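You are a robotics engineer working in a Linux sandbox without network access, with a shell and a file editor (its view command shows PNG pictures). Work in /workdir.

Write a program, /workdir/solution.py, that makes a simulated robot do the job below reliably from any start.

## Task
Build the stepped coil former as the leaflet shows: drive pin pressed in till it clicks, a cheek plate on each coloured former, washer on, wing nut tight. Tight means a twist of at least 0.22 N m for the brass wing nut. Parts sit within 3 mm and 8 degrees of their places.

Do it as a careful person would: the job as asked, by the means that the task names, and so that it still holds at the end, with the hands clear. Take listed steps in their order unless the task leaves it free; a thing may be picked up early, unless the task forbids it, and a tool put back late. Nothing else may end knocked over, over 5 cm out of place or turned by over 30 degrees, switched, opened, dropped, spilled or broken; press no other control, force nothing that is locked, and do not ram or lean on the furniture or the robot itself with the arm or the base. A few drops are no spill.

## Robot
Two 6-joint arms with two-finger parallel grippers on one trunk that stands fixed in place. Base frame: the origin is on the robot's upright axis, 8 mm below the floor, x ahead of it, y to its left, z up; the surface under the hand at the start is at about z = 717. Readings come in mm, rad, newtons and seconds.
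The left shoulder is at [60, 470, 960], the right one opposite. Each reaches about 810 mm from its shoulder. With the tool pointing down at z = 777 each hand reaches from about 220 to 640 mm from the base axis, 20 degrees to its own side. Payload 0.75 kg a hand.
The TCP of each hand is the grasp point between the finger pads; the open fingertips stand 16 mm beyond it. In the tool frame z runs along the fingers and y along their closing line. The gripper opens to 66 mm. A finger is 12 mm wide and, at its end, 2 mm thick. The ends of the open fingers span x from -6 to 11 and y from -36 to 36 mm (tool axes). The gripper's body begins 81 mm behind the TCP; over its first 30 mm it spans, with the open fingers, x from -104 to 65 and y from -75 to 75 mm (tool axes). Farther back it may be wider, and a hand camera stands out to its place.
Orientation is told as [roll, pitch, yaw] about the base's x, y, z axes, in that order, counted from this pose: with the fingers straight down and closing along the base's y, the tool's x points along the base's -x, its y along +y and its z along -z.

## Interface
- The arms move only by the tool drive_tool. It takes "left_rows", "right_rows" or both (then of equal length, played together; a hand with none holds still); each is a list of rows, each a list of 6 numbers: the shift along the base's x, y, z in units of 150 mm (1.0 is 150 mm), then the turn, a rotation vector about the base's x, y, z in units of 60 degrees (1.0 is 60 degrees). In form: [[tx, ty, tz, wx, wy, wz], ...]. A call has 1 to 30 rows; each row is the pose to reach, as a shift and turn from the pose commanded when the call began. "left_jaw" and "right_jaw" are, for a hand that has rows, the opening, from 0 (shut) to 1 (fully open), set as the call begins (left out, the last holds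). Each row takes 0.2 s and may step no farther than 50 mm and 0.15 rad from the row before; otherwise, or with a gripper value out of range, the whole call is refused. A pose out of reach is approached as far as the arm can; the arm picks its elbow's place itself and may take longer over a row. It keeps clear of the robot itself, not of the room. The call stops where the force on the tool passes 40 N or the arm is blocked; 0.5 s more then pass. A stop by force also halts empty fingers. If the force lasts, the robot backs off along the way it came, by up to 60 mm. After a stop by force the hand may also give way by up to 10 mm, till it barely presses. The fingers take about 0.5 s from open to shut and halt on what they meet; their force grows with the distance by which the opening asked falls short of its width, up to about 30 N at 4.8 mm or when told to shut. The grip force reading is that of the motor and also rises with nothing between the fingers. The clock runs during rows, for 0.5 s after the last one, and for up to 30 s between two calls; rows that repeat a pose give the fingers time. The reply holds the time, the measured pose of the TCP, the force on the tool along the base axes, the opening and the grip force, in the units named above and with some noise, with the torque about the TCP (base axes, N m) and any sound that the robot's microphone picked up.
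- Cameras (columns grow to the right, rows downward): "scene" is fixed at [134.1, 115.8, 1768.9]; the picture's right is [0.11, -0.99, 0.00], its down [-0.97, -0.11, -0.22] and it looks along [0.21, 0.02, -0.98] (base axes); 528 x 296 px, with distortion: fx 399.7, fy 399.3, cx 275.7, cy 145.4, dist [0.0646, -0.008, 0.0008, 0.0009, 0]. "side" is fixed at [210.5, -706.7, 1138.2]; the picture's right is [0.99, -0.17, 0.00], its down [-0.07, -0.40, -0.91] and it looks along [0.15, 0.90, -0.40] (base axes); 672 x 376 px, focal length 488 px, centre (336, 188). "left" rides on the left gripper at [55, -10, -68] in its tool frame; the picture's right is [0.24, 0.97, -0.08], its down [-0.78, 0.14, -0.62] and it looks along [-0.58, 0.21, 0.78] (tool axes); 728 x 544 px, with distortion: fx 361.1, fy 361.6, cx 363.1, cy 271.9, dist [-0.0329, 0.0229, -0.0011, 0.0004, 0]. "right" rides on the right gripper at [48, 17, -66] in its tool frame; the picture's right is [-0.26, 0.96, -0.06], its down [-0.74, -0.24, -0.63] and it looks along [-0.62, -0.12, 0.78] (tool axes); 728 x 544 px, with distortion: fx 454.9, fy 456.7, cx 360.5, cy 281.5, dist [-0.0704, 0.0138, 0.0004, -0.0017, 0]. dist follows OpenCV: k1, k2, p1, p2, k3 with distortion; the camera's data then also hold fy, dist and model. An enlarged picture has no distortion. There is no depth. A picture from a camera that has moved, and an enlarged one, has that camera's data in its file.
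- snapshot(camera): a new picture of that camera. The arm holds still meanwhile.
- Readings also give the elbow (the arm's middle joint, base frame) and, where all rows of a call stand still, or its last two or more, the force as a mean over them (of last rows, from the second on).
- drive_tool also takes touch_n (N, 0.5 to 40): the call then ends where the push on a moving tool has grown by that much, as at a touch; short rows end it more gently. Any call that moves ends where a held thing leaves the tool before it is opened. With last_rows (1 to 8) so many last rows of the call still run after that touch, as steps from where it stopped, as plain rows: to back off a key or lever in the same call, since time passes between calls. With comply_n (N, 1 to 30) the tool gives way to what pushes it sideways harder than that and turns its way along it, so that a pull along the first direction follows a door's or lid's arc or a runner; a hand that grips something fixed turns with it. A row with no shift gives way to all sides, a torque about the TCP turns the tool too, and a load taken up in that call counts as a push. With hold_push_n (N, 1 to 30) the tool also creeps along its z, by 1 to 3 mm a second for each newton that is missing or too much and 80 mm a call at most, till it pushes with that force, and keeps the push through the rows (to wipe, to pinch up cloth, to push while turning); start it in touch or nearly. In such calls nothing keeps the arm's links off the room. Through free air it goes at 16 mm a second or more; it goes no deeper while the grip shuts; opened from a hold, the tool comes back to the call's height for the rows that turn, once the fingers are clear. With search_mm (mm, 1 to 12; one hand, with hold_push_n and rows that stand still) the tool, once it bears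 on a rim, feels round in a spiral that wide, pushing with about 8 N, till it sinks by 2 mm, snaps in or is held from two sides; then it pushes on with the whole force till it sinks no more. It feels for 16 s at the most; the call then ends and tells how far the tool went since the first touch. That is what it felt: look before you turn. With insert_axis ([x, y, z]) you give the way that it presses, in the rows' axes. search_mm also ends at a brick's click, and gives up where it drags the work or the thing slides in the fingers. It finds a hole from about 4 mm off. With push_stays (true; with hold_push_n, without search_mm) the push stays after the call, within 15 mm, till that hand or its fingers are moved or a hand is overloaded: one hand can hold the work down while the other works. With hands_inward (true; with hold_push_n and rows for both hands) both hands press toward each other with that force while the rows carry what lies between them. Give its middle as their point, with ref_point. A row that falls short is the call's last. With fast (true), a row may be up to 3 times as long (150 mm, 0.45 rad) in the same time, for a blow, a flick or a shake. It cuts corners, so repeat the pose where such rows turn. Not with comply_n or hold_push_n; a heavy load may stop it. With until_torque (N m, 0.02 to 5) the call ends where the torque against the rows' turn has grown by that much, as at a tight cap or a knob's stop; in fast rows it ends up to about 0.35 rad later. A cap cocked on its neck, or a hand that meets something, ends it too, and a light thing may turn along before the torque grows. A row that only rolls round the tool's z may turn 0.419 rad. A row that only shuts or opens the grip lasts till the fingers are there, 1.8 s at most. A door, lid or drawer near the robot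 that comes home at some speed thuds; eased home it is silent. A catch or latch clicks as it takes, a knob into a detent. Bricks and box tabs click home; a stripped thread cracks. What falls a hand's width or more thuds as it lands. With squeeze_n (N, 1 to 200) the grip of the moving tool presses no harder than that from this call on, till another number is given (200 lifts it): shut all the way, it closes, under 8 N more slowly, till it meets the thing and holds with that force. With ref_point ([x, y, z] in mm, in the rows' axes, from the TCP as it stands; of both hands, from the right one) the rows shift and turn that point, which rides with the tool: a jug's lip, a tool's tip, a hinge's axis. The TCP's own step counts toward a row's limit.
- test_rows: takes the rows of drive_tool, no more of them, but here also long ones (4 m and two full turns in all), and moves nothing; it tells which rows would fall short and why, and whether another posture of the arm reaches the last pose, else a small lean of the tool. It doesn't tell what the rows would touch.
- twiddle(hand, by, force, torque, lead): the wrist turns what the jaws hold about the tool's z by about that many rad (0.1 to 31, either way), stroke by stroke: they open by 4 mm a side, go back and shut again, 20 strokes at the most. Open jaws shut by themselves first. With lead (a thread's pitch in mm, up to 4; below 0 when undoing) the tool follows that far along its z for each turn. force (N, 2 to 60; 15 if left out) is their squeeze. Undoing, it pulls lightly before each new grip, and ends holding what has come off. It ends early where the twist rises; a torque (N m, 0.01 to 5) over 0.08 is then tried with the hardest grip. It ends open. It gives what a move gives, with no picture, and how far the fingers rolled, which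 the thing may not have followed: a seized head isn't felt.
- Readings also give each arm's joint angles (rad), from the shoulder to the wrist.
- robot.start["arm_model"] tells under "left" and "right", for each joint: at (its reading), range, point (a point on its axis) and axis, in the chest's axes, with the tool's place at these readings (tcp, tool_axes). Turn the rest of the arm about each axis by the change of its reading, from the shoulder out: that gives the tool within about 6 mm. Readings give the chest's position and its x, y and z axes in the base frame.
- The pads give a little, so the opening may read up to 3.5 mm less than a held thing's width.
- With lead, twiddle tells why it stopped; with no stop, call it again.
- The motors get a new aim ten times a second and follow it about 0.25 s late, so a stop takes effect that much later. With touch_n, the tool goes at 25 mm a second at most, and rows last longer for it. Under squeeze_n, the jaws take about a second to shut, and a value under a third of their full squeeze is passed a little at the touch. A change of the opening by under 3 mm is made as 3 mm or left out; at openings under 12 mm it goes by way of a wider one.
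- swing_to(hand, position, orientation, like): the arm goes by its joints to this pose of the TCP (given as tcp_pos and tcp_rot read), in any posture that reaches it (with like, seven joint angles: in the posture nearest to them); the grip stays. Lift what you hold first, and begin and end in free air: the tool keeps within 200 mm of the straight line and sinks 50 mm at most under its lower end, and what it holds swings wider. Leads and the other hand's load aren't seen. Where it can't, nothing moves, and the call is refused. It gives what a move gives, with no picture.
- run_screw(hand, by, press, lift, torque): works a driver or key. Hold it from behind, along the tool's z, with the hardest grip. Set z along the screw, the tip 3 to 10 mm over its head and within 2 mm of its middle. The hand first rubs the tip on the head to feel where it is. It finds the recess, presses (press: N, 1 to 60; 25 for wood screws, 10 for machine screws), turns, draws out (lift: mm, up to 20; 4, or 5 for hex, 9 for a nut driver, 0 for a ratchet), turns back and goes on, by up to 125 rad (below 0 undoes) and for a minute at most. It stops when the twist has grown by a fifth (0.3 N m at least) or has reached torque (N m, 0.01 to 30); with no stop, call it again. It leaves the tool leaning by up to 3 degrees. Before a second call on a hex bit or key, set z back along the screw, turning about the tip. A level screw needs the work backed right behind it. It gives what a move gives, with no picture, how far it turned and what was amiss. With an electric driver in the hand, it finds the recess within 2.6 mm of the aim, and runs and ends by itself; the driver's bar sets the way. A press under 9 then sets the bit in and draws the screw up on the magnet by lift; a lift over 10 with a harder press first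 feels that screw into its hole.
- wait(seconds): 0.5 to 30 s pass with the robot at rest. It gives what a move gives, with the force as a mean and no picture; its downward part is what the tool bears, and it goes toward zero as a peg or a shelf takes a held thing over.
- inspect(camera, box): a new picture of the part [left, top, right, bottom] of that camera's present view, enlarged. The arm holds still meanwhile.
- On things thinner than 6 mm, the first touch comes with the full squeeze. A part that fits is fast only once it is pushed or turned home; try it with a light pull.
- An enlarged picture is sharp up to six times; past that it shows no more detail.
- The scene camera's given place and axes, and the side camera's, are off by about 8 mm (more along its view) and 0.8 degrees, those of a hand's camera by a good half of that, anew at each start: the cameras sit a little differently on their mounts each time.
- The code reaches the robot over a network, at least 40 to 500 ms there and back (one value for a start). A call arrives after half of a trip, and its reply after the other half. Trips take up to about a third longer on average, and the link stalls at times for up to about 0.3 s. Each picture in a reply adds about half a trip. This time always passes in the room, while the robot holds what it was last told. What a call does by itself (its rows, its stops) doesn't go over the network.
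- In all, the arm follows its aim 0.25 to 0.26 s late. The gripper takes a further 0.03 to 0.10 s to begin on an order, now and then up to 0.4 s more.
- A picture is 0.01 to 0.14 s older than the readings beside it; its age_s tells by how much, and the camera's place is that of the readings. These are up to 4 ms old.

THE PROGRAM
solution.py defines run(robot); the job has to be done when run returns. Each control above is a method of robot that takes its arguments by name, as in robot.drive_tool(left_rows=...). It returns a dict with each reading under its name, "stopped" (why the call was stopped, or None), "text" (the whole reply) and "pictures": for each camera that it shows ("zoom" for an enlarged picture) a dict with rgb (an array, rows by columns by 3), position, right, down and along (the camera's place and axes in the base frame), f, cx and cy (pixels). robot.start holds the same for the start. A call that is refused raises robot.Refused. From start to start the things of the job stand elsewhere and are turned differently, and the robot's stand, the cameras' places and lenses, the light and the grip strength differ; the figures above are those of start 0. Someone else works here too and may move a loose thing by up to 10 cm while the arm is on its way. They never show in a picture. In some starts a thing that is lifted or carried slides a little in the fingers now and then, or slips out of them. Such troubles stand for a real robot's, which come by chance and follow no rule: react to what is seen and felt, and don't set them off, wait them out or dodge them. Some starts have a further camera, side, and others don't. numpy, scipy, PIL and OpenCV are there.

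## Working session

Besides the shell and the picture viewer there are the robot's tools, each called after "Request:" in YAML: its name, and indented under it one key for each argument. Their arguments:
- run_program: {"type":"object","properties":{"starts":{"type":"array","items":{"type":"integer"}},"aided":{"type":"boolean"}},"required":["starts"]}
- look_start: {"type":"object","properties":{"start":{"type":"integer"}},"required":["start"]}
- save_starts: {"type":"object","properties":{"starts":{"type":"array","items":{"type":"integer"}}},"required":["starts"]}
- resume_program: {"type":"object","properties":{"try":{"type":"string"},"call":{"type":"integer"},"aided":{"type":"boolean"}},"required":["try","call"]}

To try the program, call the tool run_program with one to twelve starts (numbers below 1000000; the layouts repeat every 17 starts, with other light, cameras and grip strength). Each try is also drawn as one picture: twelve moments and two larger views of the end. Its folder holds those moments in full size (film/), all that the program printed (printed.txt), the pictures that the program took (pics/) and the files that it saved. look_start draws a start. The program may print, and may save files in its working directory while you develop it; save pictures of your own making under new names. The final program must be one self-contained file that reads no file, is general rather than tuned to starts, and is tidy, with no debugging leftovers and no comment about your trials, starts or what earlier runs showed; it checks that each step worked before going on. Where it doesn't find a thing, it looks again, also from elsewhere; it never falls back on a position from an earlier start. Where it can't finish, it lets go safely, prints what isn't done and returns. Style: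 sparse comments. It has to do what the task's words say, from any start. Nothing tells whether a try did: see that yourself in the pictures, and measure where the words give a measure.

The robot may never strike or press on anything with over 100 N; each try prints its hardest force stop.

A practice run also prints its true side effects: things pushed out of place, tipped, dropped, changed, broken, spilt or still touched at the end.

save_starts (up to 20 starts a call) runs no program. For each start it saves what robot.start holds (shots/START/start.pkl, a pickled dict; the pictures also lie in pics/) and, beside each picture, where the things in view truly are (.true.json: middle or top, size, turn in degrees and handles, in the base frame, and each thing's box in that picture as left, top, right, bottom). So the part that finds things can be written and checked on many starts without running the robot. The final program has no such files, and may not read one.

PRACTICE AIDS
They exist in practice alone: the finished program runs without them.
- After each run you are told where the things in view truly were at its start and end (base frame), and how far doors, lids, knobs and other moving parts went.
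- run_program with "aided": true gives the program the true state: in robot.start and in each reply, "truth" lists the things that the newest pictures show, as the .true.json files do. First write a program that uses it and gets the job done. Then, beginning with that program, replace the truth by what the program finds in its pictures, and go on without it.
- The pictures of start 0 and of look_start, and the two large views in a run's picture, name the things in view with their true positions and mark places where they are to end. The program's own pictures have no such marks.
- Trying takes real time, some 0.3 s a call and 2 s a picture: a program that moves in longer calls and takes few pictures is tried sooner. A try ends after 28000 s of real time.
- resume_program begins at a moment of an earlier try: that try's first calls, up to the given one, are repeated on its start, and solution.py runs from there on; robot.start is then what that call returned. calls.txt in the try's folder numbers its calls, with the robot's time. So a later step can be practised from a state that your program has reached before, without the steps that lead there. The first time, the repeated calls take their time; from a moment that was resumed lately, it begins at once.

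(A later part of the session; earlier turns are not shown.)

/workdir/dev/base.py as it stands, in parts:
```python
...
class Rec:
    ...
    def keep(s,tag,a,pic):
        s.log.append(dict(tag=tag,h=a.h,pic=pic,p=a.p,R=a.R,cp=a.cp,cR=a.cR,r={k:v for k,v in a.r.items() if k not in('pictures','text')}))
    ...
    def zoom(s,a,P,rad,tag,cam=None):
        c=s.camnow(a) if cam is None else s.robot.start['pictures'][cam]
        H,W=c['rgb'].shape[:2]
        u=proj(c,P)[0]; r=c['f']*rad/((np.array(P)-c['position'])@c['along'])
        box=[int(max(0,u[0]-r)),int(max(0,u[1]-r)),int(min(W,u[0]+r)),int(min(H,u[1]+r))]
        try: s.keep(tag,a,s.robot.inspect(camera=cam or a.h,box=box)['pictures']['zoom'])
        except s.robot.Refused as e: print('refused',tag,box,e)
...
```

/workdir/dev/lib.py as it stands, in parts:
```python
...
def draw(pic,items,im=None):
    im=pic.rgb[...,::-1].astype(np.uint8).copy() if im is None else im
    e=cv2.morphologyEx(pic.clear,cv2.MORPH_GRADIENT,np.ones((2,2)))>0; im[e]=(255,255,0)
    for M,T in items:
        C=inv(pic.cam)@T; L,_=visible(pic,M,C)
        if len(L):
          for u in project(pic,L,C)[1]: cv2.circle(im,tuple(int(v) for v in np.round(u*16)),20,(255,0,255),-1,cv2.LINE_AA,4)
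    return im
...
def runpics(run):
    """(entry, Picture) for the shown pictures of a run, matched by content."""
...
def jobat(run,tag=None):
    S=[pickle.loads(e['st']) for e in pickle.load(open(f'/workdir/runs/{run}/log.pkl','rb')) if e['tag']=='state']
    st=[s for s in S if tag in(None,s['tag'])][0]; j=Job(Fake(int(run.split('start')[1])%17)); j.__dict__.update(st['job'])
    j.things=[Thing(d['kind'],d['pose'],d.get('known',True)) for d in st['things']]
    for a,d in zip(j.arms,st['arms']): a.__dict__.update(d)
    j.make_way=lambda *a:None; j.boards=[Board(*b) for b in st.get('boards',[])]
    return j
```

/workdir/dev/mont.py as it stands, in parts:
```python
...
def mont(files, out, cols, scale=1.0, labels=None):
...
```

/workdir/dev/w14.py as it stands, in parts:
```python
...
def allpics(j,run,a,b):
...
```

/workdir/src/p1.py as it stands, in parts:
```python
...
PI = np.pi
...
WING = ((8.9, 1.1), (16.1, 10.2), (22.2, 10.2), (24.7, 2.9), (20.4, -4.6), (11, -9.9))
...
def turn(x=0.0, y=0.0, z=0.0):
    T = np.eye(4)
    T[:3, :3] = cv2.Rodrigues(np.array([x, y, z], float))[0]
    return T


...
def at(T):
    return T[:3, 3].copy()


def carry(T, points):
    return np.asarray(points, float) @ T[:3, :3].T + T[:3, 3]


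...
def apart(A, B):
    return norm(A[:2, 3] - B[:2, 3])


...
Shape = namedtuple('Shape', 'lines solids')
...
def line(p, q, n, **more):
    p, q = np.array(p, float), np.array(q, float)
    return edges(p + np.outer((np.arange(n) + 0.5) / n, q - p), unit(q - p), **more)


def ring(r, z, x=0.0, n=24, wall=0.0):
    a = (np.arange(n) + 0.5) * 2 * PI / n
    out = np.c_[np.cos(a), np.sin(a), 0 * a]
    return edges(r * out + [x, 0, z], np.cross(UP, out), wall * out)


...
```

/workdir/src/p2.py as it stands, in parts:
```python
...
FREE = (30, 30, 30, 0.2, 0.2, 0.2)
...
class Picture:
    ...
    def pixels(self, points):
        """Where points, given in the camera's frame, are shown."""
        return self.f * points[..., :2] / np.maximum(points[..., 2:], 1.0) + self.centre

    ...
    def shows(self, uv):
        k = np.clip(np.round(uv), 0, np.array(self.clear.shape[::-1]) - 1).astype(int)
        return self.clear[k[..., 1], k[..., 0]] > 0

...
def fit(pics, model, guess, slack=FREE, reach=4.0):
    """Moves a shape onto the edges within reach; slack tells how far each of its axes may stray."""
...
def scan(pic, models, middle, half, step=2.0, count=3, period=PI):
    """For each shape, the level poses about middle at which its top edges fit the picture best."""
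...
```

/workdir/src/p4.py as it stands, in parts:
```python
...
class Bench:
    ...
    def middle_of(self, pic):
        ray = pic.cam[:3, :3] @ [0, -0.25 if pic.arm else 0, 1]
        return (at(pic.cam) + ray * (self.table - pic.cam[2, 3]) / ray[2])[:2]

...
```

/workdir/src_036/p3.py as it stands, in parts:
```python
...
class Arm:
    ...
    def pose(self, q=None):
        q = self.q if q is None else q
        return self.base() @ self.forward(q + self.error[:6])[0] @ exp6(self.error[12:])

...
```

```bash
cd /workdir && f(){ awk -v a=$2 -v b=$3 '$1>=a && $1<=b' runs/038_start$1/notes.txt | grep -v "settle\|spot" | cut -c1-140; echo; }; f 23 430 560 | awk '/REFUSED/{n++; if(n%5) next} {print}' | head -50; f 25 395 450 | head -40; f 22 55 80 | grep drag
```

```text
435 REFUSED [ 264.45 -364.76  736.53] fall short: row 6 (row 6: the arm would meet the robot's body; short by 4.0 mm and 0.0 rad; no clear p
440 REFUSED [ 262.22 -373.27  730.32] fall short: row 6 (row 6: the arm would meet the robot's body; short by 5.0 mm and 0.0 rad; no clear p
445 REFUSED [ 256.65 -398.08  726.15] fall short: row 6 (row 6: the arm would meet the robot's body; short by 5.0 mm and 0.0 rad; no clear p
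450 REFUSED [ 264.67 -384.59  733.64] fall short: row 6 (row 6: the arm would meet the robot's body; short by 3.0 mm and 0.0 rad; no clear p
452 TROUBLE the yellow former cannot be reached
459 FOUND mandrel [349.88  18.99 739.26] 0.001 0.843
466 FOUND yellow [ 258.73 -380.56  727.61] 0.155 1.0
469 REFUSED [ 262.   -363.07  732.67] fall short: row 6 (row 6: the arm would meet the robot's body; short by 8.0 mm and 0.0 rad; no clear p
474 REFUSED [ 262.06 -353.23  734.17] fall short: row 6 (row 6: the arm would meet the robot's body; short by 7.0 mm and 0.0 rad; no clear p
479 REFUSED [ 262.   -363.07  732.67] fall short: row 6 (row 6: the arm would meet the robot's body; short by 8.0 mm and 0.0 rad; no clear p
484 REFUSED [ 264.19 -384.04  734.5 ] fall short: row 6 (row 6: the arm would meet the robot's body; short by 8.0 mm and 0.0 rad; no clear p
486 TROUBLE the yellow former cannot be reached
493 FOUND mandrel [349.73  19.43 739.84] 0.002 0.855
500 FOUND yellow [ 258.58 -380.84  728.09] 0.162 1.0
501 plan yellow 2.83 right tilt 0.25 44.355 0
505 refresh yellow 1.0 1.0 [ 0.48 -0.08 -1.07 -0.87 -0.04 -0.23]
507 refresh yellow 1.0 1.0 [ 0.22 -0.19 -0.34  0.02 -0.25 -0.04]
510 at grip [ 1.79  0.69 -1.12]
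513 width 29.2 30.355
515 held yellow 0.97 0.877 [-0.19  0.06 -0.13  0.06  0.11 -0.07] w 29.2
520 held yellow 1.0 0.877 [ 0.02 -0.   -0.02  0.15  0.11  0.02] w 29.2
520 refresh mandrel 0.741 0.652 [ 0.08 -0.74 -0.13 -0.01  0.17  0.44]
522 held yellow 1.0 0.877 [-0.   -0.    0.01  0.04 -0.01  0.  ] w 29.2
528 TRY yellow 0 [-0.11 -0.44  3.01] [-0.02 -0.22 -6.  ] [-1.9 -1.7  1.7]
529    down -19.996 [ -0.38  -0.1  -16.9 ] [-0.5 -1.6  1.7]
530    down -33.996 [ -0.37   0.47 -31.53] [-1.4 -0.5  1.2]
531    down -47.996 [ -0.33  -0.07 -46.68] [-2.  -3.2  3. ]
533 home yellow [ -0.4    0.12 -46.81] -46.708
536 refresh yellow 0.807 1.0 [-0.13  0.1   0.58 -0.   -0.   -0.09]
536 CHECKPOINT yellow t 1090.1 cpu 99.477
538 plan cheek 0.85 left tilt 0.0 66.0 0
541 refresh cheek 1.0 0.867 [-0.08  0.3   0.35 -0.    0.02  0.05]
543 refresh cheek 1.0 0.914 [ 0.13 -0.05 -0.07  0.    0.01  0.01]
548 at grip [-0.2   0.42 -0.35]
549 width 53.7 54.835
551 held cheek 1.0 0.859 [ 0.87  0.01 -0.    0.02  0.01 -0.06] w 53.7
555 held cheek 1.0 0.859 [-0.01 -0.01 -0.01 -0.05  0.02  0.01] w 53.7
555 refresh mandrel 0.782 0.593 [-0.98  0.58  0.29 -0.13  0.16 -0.17]
557 held cheek 0.964 0.859 [ 0.    0.02 -0.01 -0.01 -0.03  0.01] w 53.7

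395 TRY cheek 0 [-0.34  0.3   2.2 ] [-0.08  0.37 -7.5 ] [1.7 0.2 2.1]
396    down -21.496 [  0.81   0.02 -16.41] [ 1.   0.1 12.9]
397 STIR 1 [ -0.06   0.55 -20.4 ] [ 1.3 -1.4  0.5]
398    down -34.402 [  0.41   0.17 -34.28] [0.6 0.2 2.2]
400 home cheek [  0.61   0.61 -34.67] -34.565
403 refresh cheek 0.812 1.0 [ 0.51  0.42 -0.03 -0.01 -0.03 -0.02]
403 CHECKPOINT cheek t 811.9 cpu 78.154
405 plan red 6.576 right tilt 0.5 39.173 0
408 refresh red 1.0 1.0 [ 0.28  0.43  0.62 -0.    0.    0.02]
410 refresh red 1.0 1.0 [ 0.11  0.13  0.08  0.    0.   -0.  ]
415 at grip [ 1.38 -2.08  1.15]
418 width 23.9 25.173
420 place 0.143 [305.   -24.   731.24] 0.0
424 held red 1.0 0.893 [-1.95  0.17 -0.04 -0.09 -0.09 -0.39] w 23.9
425 TROUBLE the right hand cannot reach [326. -24. 736.]
433 FOUND mandrel [432.17 222.68 741.07] 0.001 0.896
434 held red 1.0 0.893 [ 0.01 -0.02  0.02 -0.04  0.05  0.19] w 23.9
434 TROUBLE the red former cannot be set in place as it is held
440 FOUND mandrel [432.2  222.55 741.09] 0.002 0.886
441 place 0.465 [305.   -24.   731.24] 0.0
445 held red 1.0 0.893 [-0.01 -0.03 -0.02 -0.07 -0.07  0.15] w 23.9

67 drag [-7.47  1.93 -0.22] [0. 0. 0.] [ 13.8 -12.3  -7.3] 9.5
68 drag [-23.05   5.28  -0.35] [-6.69 -1.93  0.  ] [ 15.  -13.1  -6.8] 9.5
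69 drag [-32.96   9.09   0.03] [-11.97  -7.21   0.  ] [12.  -5.8 -5.1] 9.5
70 drag [-42.83  11.41   0.17] [-21.52 -16.3   -0.  ] [13.7 -4.2 -5.9] 9.5
71 drag [-65.17   5.47  -0.33] [-35.35 -27.7   -0.  ] [7.8 6.9 0. ] 9.5
72 drag [-126.16  -29.93   -2.23] [-34.98 -28.3    0.  ] [-1.2  1.9  0.1] 0.0
```

```bash
cd /workdir/dev && cat lib.py ed.py mont.py; sed -n 1,30p w14.py; cat dry.py | head -80
```

```text
import sys,pickle,glob,time,os
for f in sorted(glob.glob('/workdir/src/p[1-9].py')): exec(compile(open(f).read(),f,'exec'))
from mont import mont
np.set_printoptions(precision=2,suppress=True,linewidth=200)
def draw(pic,items,im=None):
    im=pic.rgb[...,::-1].astype(np.uint8).copy() if im is None else im
    e=cv2.morphologyEx(pic.clear,cv2.MORPH_GRADIENT,np.ones((2,2)))>0; im[e]=(255,255,0)
    for M,T in items:
        C=inv(pic.cam)@T; L,_=visible(pic,M,C)
        if len(L):
          for u in project(pic,L,C)[1]: cv2.circle(im,tuple(int(v) for v in np.round(u*16)),20,(255,0,255),-1,cv2.LINE_AA,4)
    return im
KIND={'mandrel':'mandrel','brown':'cheek','wide':'washer','drive':'pin','brass':'nut',**{k:k for k in FORMERS}}
def truth(tr,s=0.96):
    out=[]
    for t in tr:
        k=KIND.get(t['name'].split()[0])
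        if k:
            z=t['foot_top_z'][0]+SIZES[k][3]*s if k in('mandrel','nut') else t['centre'][2]+SIZES[k][3]*s/2
            out.append((k,shift(*t['centre'][:2],z)@turn(z=np.radians(t['yaw'])),t.get('tilt')))
    return out
def tscale(tr):
    v=[t['size'][0]/130 for t in tr if t['name'].startswith('mandrel')]+[t['size'][0]/100 for t in tr if t['name'].startswith('brown')][:1]+[t['size'][0]/SIZES[t['name'].split()[0]][0] for t in tr if t['name'].endswith('former')]
    return float(np.mean(v))
def note(*a): print(*a)
def log(*a,**k): pass
def show(*a): pass
import json
def runpics(run):
    """(entry, Picture) for the shown pictures of a run, matched by content."""
    E=[e for e in pickle.load(open(f'/workdir/runs/{run}/log.pkl','rb')) if e['tag']=='show']
    fs=sorted(glob.glob(f'/workdir/runs/{run}/pics/*zoom.png')); th=np.array([cv2.resize(cv2.imread(f),(48,36),interpolation=cv2.INTER_AREA) for f in fs],float); out=[]
    for e in E:
        t=cv2.resize(cv2.imdecode(e['jpg'],1),(48,36),interpolation=cv2.INTER_AREA); f=fs[np.argmin(np.median(np.abs(th-t),(1,2,3))+0.1*np.abs(th-t).mean((1,2,3)))]
        d=json.load(open(f[:-3]+'json')); d['rgb']=cv2.imread(f)[...,::-1]; p=Picture(d); p.cam=e['cam']; p.file=f
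        if 'clear' in e: p.clear=cv2.imdecode(e['clear'],0)
        out.append((e,p))
    return out
class Fake:
    def __init__(s,k): s.start=pickle.load(open(f'/workdir/shots/{k}/start.pkl','rb'))
    def test_rows(s,**k): return {'text':''}
def jobat(run,tag=None):
    S=[pickle.loads(e['st']) for e in pickle.load(open(f'/workdir/runs/{run}/log.pkl','rb')) if e['tag']=='state']
    st=[s for s in S if tag in(None,s['tag'])][0]; j=Job(Fake(int(run.split('start')[1])%17)); j.__dict__.update(st['job'])
    j.things=[Thing(d['kind'],d['pose'],d.get('known',True)) for d in st['things']]
    for a,d in zip(j.arms,st['arms']): a.__dict__.update(d)
    j.make_way=lambda *a:None; j.boards=[Board(*b) for b in st.get('boards',[])]
    return j
def sub(f,a,b):
    f='/workdir/src/'+f+'.py'; s=open(f).read(); assert s.count(a)==1,(f,a,s.count(a)); open(f,'w').write(s.replace(a,b))
def cut(f,a,b,new):
    """replace from marker a up to (not including) marker b (None: to the end)"""
    f='/workdir/src/'+f+'.py'; s=open(f).read(); assert s.count(a)==1,(f,a,s.count(a)); i=s.index(a); k=len(s) if b is None else s.index(b,i+1); open(f,'w').write(s[:i]+new+s[k:])
import sys, cv2, numpy as np
def mont(files, out, cols, scale=1.0, labels=None):
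    ims=[cv2.imread(f) if isinstance(f,str) else f for f in files]
    ims=[cv2.resize(i,None,fx=scale,fy=scale,interpolation=cv2.INTER_AREA if scale<1 else cv2.INTER_CUBIC) for i in ims]
    h=max(i.shape[0] for i in ims); w=max(i.shape[1] for i in ims)
    rows=(len(ims)+cols-1)//cols
    M=np.zeros((rows*h,cols*w,3),np.uint8)
    for k,i in enumerate(ims):
        r,c=divmod(k,cols); M[r*h:r*h+i.shape[0],c*w:c*w+i.shape[1]]=i
        lab=labels[k] if labels else (files[k] if isinstance(files[k],str) else str(k))
        cv2.putText(M,lab[-32:],(c*w+3,r*h+14),0,0.45,(0,255,255),1)
    cv2.imwrite(out,M)
if __name__=='__main__':
    mont(sys.argv[4:],sys.argv[1],int(sys.argv[2]),float(sys.argv[3]))
from lib import *
def allpics(j,run,a,b):
    out=[]
    for f in sorted(glob.glob(f'/workdir/runs/{run}/pics/*zoom.json'),key=lambda f:int(os.path.basename(f).split('_')[0])):
        n=int(os.path.basename(f).split('_')[0])
        if a<=n<=b:
            d=json.load(open(f)); d['rgb']=cv2.imread(f[:-4]+'png')[...,::-1]; p=Picture(d)
            arm=j.arms[abs(p.f-json.load(open(sorted(glob.glob(f'/workdir/runs/{run}/pics/0*zoom.json'))[0]))['f'])>.01]; T=p.cam@inv(arm.given_mount)
            q=arm.joints(T); q=arm.solve(T,q if q is not None else arm.q)[0]; p.arm,p.q,p.n=arm,q,n; p.cam=arm.pose(q)@arm.mount; arm.width=66; arm.cover_fingers(p); out.append(p)
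    return out
if __name__=='__main__':
  for run in ['036_start2','036_start47','036_start48','036_start35','036_start49','035_start43','035_start44','035_start45','035_start46','035_start38']:
    j=jobat(run); print(run,at(j.mandrel.pose).round(),end=' ')
    for arm in j.arms:
        print(arm.side,[round(float(j.best_spin(arm,'pin',j.grip('pin',t,0,12))[0]),1) for t in (.95,1.07,-.95,-1.07)],end=' ')
    print(j.every('block')[0].known, round(apart(j.every('block')[0].pose,j.every('pin')[0].pose),1))
import os,sys,json,glob,pickle
os.chdir('/tmp'); exec(compile(open('/workdir/solution.py').read(),'/workdir/solution.py','exec'))
KIND={'mandrel':'mandrel','brown':'cheek','wide':'washer','drive':'pin','brass':'nut',**{k:k for k in FORMERS}}
class Mock:
    Refused=KeyError
    def __init__(s,k):
        s.start=pickle.load(open(f'/workdir/shots/{k}/start.pkl','rb')); s.r=dict(s.start); s.A={n:Arm(s,n) for n in('left','right')}; s.C={n:a.command(a.q) for n,a in s.A.items()}; s.r['clock']=0; s.n=0
    def test_rows(s,**k): return {'text':''}
    def wait(s,**k): return dict(s.r)
    def inspect(s,camera,box):
        a=s.A[camera]; C=a.forward(a.q)[0]@a.given_mount; return {'pictures':{'zoom':dict(s.start['pictures'][camera],position=at(C),right=C[:3,0],down=C[:3,1],along=C[:3,2])}}
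    def drive_tool(s,**k):
        n='left' if 'left_rows' in k else 'right'; a=s.A[n]; rows=np.array(k[n+'_rows'])*ROW_UNITS; assert len(rows)<=30; P=C0=s.C[n]; m=3 if k.get('fast') else 1; json.dumps(k)
        for r in rows:
            T=turn(*r[3:])@C0; T[:3,3]=at(C0)+r[:3]; g=gap6(T,P); assert norm(g[:3])<50*m and norm(g[3:])<.15*m,g; P=T; a.q=a.solve(T,a.q)[0]
        q=a.q
        for _ in range(3): a.q=q-SAG*a.forward(a.q)[1][2]
        b=J.arms[n=='right']; fr=sys._getframe(3).f_locals
        if 'lead' in fr: a.q=fr['q']
        else: a.q=b.q
        s.C[n]=P; T=a.forward(a.q)[0]; ja=np.zeros(7); ja[JOINTS]=a.q; s.r['clock']+=0.2*len(rows)+.5
        s.r.update({n+'_tcp_pos':at(T),n+'_tcp_rot':Rotation.from_matrix((T@DOWNWARD)[:3,:3]).as_euler('xyz'),n+'_joint angles':ja,'stopped':None})
        names=[f.name for f in traceback.extract_stack()]
        if n+'_jaw' in k:
            w=k[n+'_jaw']*66
            if w==0 and 'grasp' in names: w=sys._getframe(4).f_locals['plan'].width-1
            s.r[n+'_width']=w
        if 'press_pin' in names: s.n+=1; s.r['heard']='snap' if s.n>12 else None
        if 'turn_nut' in names:
            t=J.every('nut')[0]; g=(inv(J.mandrel.pose@J.seat('nut'))@t.pose)[2,3]; t.pose=shift(z=-.15*(g>0))@t.pose; s.r[n+'_ft_torque']=[0,0,0.1+(g<=0)]
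        return dict(s.r)
fit=lambda pics,model,guess,slack=None,reach=0: Fit(guess,.95,1,np.eye(6))
Course.entered=lambda self,least: -self.height()>least
for k in map(int,sys.argv[1:]):
    th={(t['name'],tuple(t.get('centre',[0]))):t for f in glob.glob(f'/workdir/shots/{k}/pics/*.true.json') for t in json.load(open(f))['things']}.values()
    J=Job(Spy(Mock(k))); J.scale=sc=round([t['size'][0]/130 for t in th if t['name'].startswith('mandrel')][0],3)
    for t in th:
        a=KIND.get(t['name'].split()[0])
        if a: J.things.append(Thing(a,shift(*t['centre'][:2],t['foot_top_z'][0]+SIZES[a][3]*sc)@turn(z=np.radians(t['yaw']))))
    J.table=J.mandrel.pose[2,3]-30*sc
    for n in('former board','cheek board'):
        b=[t for t in th if t['name']==n]
        J.boards.append(Board(shift(*b[0]['centre'])@turn(z=np.radians(b[0]['yaw'])),*b[0]['size'][:2]) if b else Board(shift(*np.mean([at(t.pose) for t in J.things if t.kind in('cheek','washer')],0)),250,280))
    Job.spot=lambda self,t,pics: Fit(t.pose,.9,1,None)
    NCALL[0]=0; main(J); print(k,NCALL,CLOCK)
```

```bash
cd /workdir && cp -r src src_038 && cd dev && cat > x1.py <<'E'
from lib import *
from w14 import allpics
j=jobat('038_start69','washer')
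fs=sorted(glob.glob('/workdir/runs/038_start69/pics/*zoom.json')); print(len(fs),fs[-1])
P=allpics(j,'038_start69',0,9999)
c=np.array([229,-348,730.]); keep=[]
RP=runpics('038_start69'); n0=[int(os.path.basename(p.file).split('_')[0]) for e,p in RP if e['call']==608][0]; print(n0)
ims=[];labs=[]
for p in P:
    q=carry(inv(p.cam),c); uv=p.pixels(q)
    if p.n>n0 and p.shows(uv) and q[2]>0:
        keep.append(p); r=int(45*p.f/q[2]); im=cv2.getRectSubPix(p.rgb[...,::-1].astype(np.uint8),(2*r,2*r),tuple(map(float,uv))); ims.append(cv2.resize(im,(230,230),interpolation=cv2.INTER_CUBIC)); labs.append(f'{p.n} {q[2]:.0f}')
print(len(keep),[p.n for p in keep], j.table, j.scale)
mont(ims[:24],'../v/m1.png',6,1,labs)
for p in keep: p.arm=p.arm.side
pickle.dump([p.__dict__ for p in keep[:45]],open('/tmp/fallen.pkl','wb'))
E
time python3 x1.py
```

```text
Shell command timed out.
Tool interaction exceeded 880.0 seconds.
```

View /workdir/v/m1.png

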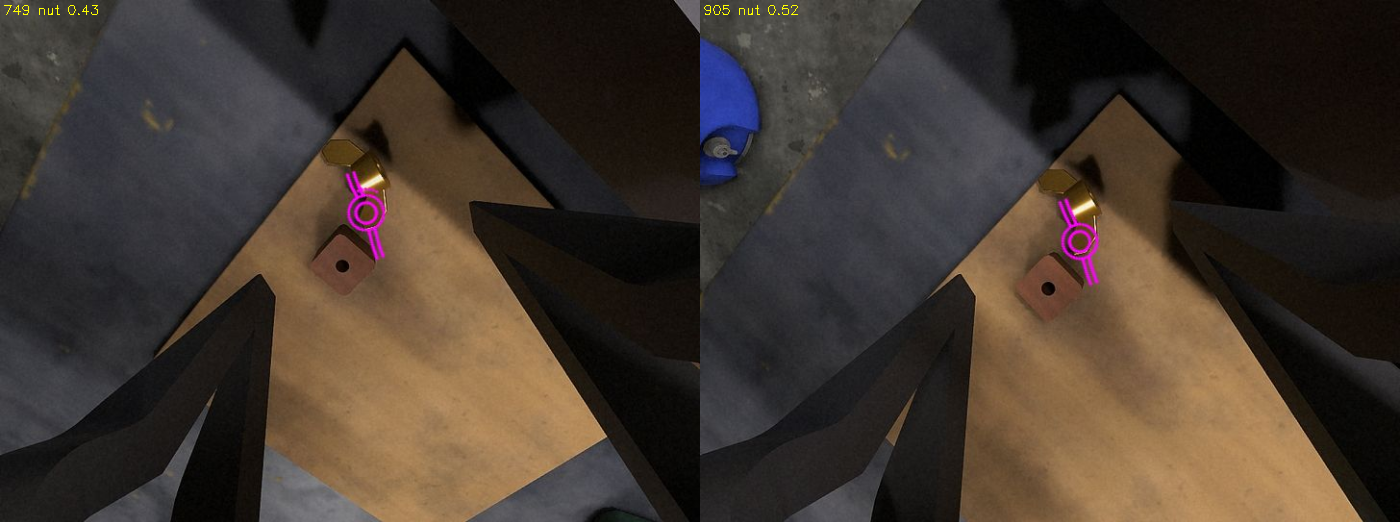

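```bash

```

```text
(no output)
```

```bash
cd /workdir && free -m; pkill -f x1.py; ls src_038; ls runs/038_start69/pics | grep -c zoom.png; ls runs/038_start69/pics | grep zoom.png | sed -n '1p;$p'; grep -n "inspect" runs/038_start69/calls.txt | awk -F: '$1<=612' | wc -l; sed -n 608,612p runs/038_start69/calls.txt | cut -c1-100; df -h /workdir /tmp | cat
```

```text
               total        used        free      shared  buff/cache   available
Mem:            3984         278        3772          13         116        3706
Swap:              0           0           0
p1.py
p2.py
p3.py
p4.py
p5.py
p6.py
613
004_zoom.png
998_zoom.png
127
608 1185.4 s inspect
609 1199.5 s drive_tool
610 1205.5 s drive_tool
611 1208.1 s drive_tool
612 1208.2 s inspect
Filesystem      Size  Used Avail Use% Mounted on
/dev/vda        252G  6.0G   76G   8% /
/dev/vda        252G  6.0G   76G   8% /
```

```bash
cd /workdir/dev && cat > x1.py <<'E'
from lib import *
from w14 import allpics
j=jobat('038_start69','washer')
c=np.array([229,-348,730.]); keep=[]; ims=[];labs=[]
ns=sorted(int(os.path.basename(f).split('_')[0]) for f in glob.glob('/workdir/runs/038_start69/pics/*zoom.json'))
for n in ns[127:270]:
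    p=allpics(j,'038_start69',n,n)[0]
    q=carry(inv(p.cam),c); uv=p.pixels(q)
    if p.shows(uv) and q[2]>0:
        keep.append(n); r=int(45*p.f/q[2]); im=cv2.getRectSubPix(p.rgb[...,::-1].astype(np.uint8),(2*r,2*r),tuple(map(float,uv))); ims.append(cv2.resize(im,(230,230),interpolation=cv2.INTER_CUBIC)); labs.append(f'{p.n} {q[2]:.0f}')
print(keep, j.table, j.scale)
mont(ims[:24],'../v/m1.png',6,1,labs)
E
time timeout 300 python3 x1.py
```

```text
[668, 670, 672, 674, 676, 678, 680, 682, 684, 686, 688, 695, 697, 699, 701, 707, 709, 721, 730, 752, 806, 820, 822, 824, 826, 828, 830, 832, 834, 836, 838, 840, 842, 845, 847, 849, 851, 861, 863, 875, 883, 906, 966, 979, 982, 984, 986] 713.3926091313836 0.9264
real	0m4.002s
user	0m3.633s
sys	0m0.325s
```

View /workdir/v/m1.png

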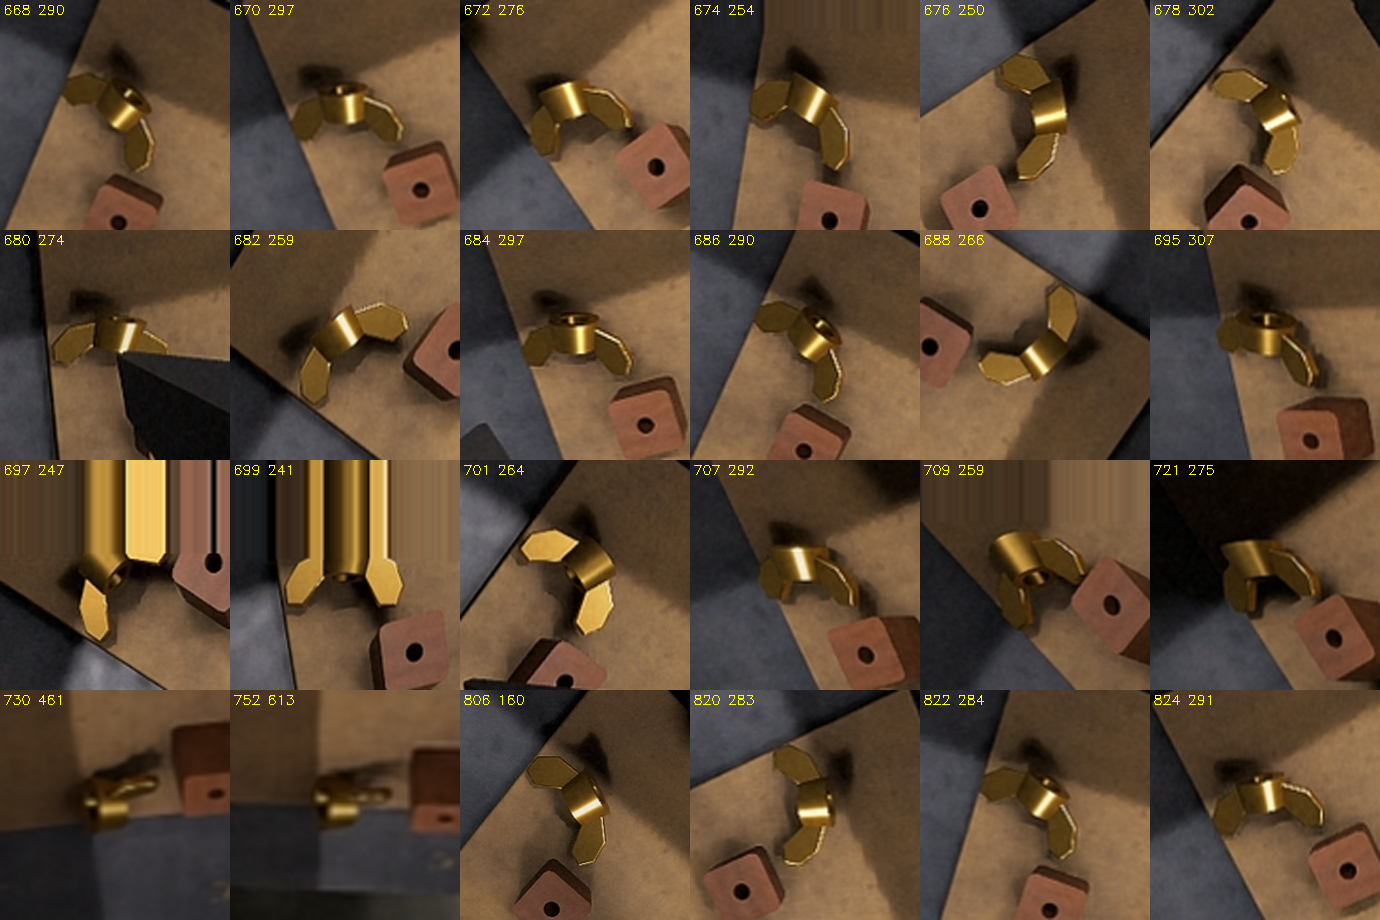

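```bash
cd /workdir/dev && cat > x2.py <<'E'
from lib import *
from w14 import allpics
j=jobat('038_start69','washer')
def fallen_nut():
    lines = [ring(r, z, n=32)[2:14] for r, z in ((9, 0), (10.55, -12))]
    for sx in (1, -1):
        rim = np.array([(x * sx, 1.6, z) for x, z in WING])
        lines += [line(p, q, 7) for p, q in zip(rim, rim[1:])]
    return lines
s=j.scale; M=Shape(np.vstack(fallen_nut())*np.r_[[s]*3,[1]*6,s],[])
def moved(M,T):
    return Shape(np.c_[carry(T,M.lines[:,:3]),M.lines[:,3:6]@T[:3,:3].T,M.lines[:,6:]],[])
ims=[]
for grp in ([668,670,672],[674,676,678],[680,682,684],[686,688,701],[806,820,822]):
    P=[allpics(j,'038_start69',n,n)[0] for n in grp]; fits=[]; t0=time.time()
    for p in P:
        rests=[turn(PI/2+0.12)@turn(z=r) for r in (.33,-.33)]
        for R,poses in zip(rests,scan(p,[moved(M,R) for R in rests],[*j.middle_of(p),j.table+13],200,1.25,2,2*PI)):
            for T in poses:
                a=fit([p],M,T@R,FREE,4); f=fit(P,M,a.pose,FREE,3); g=fit(P,M,T@R,(6,6,6,.2,.2,.2),5); fits+=[f,g]
    fits.sort(key=lambda f:-f.quality); f=fits[0]
    print(grp,round(time.time()-t0,1),[(round(float(g.quality),2),round(apart(g.pose,f.pose))) for g in fits]); print(at(f.pose),f.pose[2,:3],f.pose[2,3]-j.table-8*s)
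    for p in P:
        q=carry(inv(p.cam),at(f.pose)); r=int(45*p.f/q[2]); ims.append(cv2.resize(cv2.getRectSubPix(draw(p,[(M,f.pose)]),(2*r,2*r),tuple(map(float,p.pixels(q)))),(270,270),interpolation=cv2.INTER_CUBIC))
mont(ims,'../v/m1.png',5,1)
E
time timeout 300 python3 x2.py
```

```text
[668, 670, 672] 1.6 [(0.84, 0), (0.83, 0), (0.83, 0), (0.8, 0), (0.73, 2), (0.72, 1), (0.71, 1), (0.68, 2), (0.62, 3), (0.61, 14), (0.6, 2), (0.54, 19), (0.51, 13), (0.49, 18), (0.48, 3), (0.48, 15), (0.48, 14), (0.46, 5), (0.46, 18), (0.44, 14), (0.42, 13), (0.41, 50), (0.41, 48), (0.4, 22)]
[ 230.43 -349.15  729.35] [ 0.25  0.97 -0.02] 8.551086032037581
[674, 676, 678] 1.5 [(0.87, 0), (0.86, 0), (0.86, 0), (0.85, 0), (0.82, 1), (0.62, 3), (0.61, 2), (0.6, 3), (0.54, 19), (0.53, 10), (0.52, 13), (0.52, 12), (0.52, 15), (0.51, 43), (0.5, 11), (0.5, 13), (0.49, 48), (0.48, 17), (0.46, 43), (0.46, 50), (0.43, 10), (0.41, 12), (0.39, 36), (0.37, 48)]
[ 230.37 -348.49  730.83] [ 0.21  0.98 -0.06] 10.025992609921339
[680, 682, 684] 1.6 [(0.85, 0), (0.79, 2), (0.75, 2), (0.72, 3), (0.61, 3), (0.57, 13), (0.57, 2), (0.55, 17), (0.52, 9), (0.52, 9), (0.51, 20), (0.48, 16), (0.47, 21), (0.47, 13), (0.46, 15), (0.45, 18), (0.45, 16), (0.44, 13), (0.43, 16), (0.41, 18), (0.4, 153), (0.39, 153), (0.34, 36), (0.32, 39)]
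[ 230.04 -347.98  729.06] [ 0.19  0.98 -0.09] 8.255915628029932
[686, 688, 701] 1.6 [(0.88, 0), (0.87, 0), (0.84, 0), (0.84, 1), (0.84, 0), (0.83, 1), (0.76, 0), (0.59, 1), (0.57, 2), (0.53, 3), (0.52, 5), (0.5, 17), (0.48, 17), (0.48, 16), (0.46, 17), (0.46, 23), (0.46, 17), (0.46, 10), (0.45, 11), (0.44, 15), (0.44, 20), (0.41, 15), (0.4, 19), (0.37, 12)]
[ 229.87 -347.83  728.98] [ 0.14  0.99 -0.09] 8.179764138768867
[806, 820, 822] 1.5 [(0.88, 0), (0.88, 0), (0.88, 0), (0.87, 0), (0.87, 0), (0.87, 0), (0.86, 1), (0.86, 0), (0.85, 0), (0.85, 1), (0.77, 1), (0.77, 1), (0.56, 18), (0.52, 18), (0.52, 16), (0.52, 18), (0.52, 16), (0.51, 16), (0.51, 18), (0.51, 17), (0.51, 18), (0.48, 17), (0.48, 17), (0.46, 14)]
[ 229.99 -348.39  729.37] [ 0.01  1.   -0.1 ] 8.563482853798753
real	0m8.895s
user	0m8.718s
sys	0m0.362s
```

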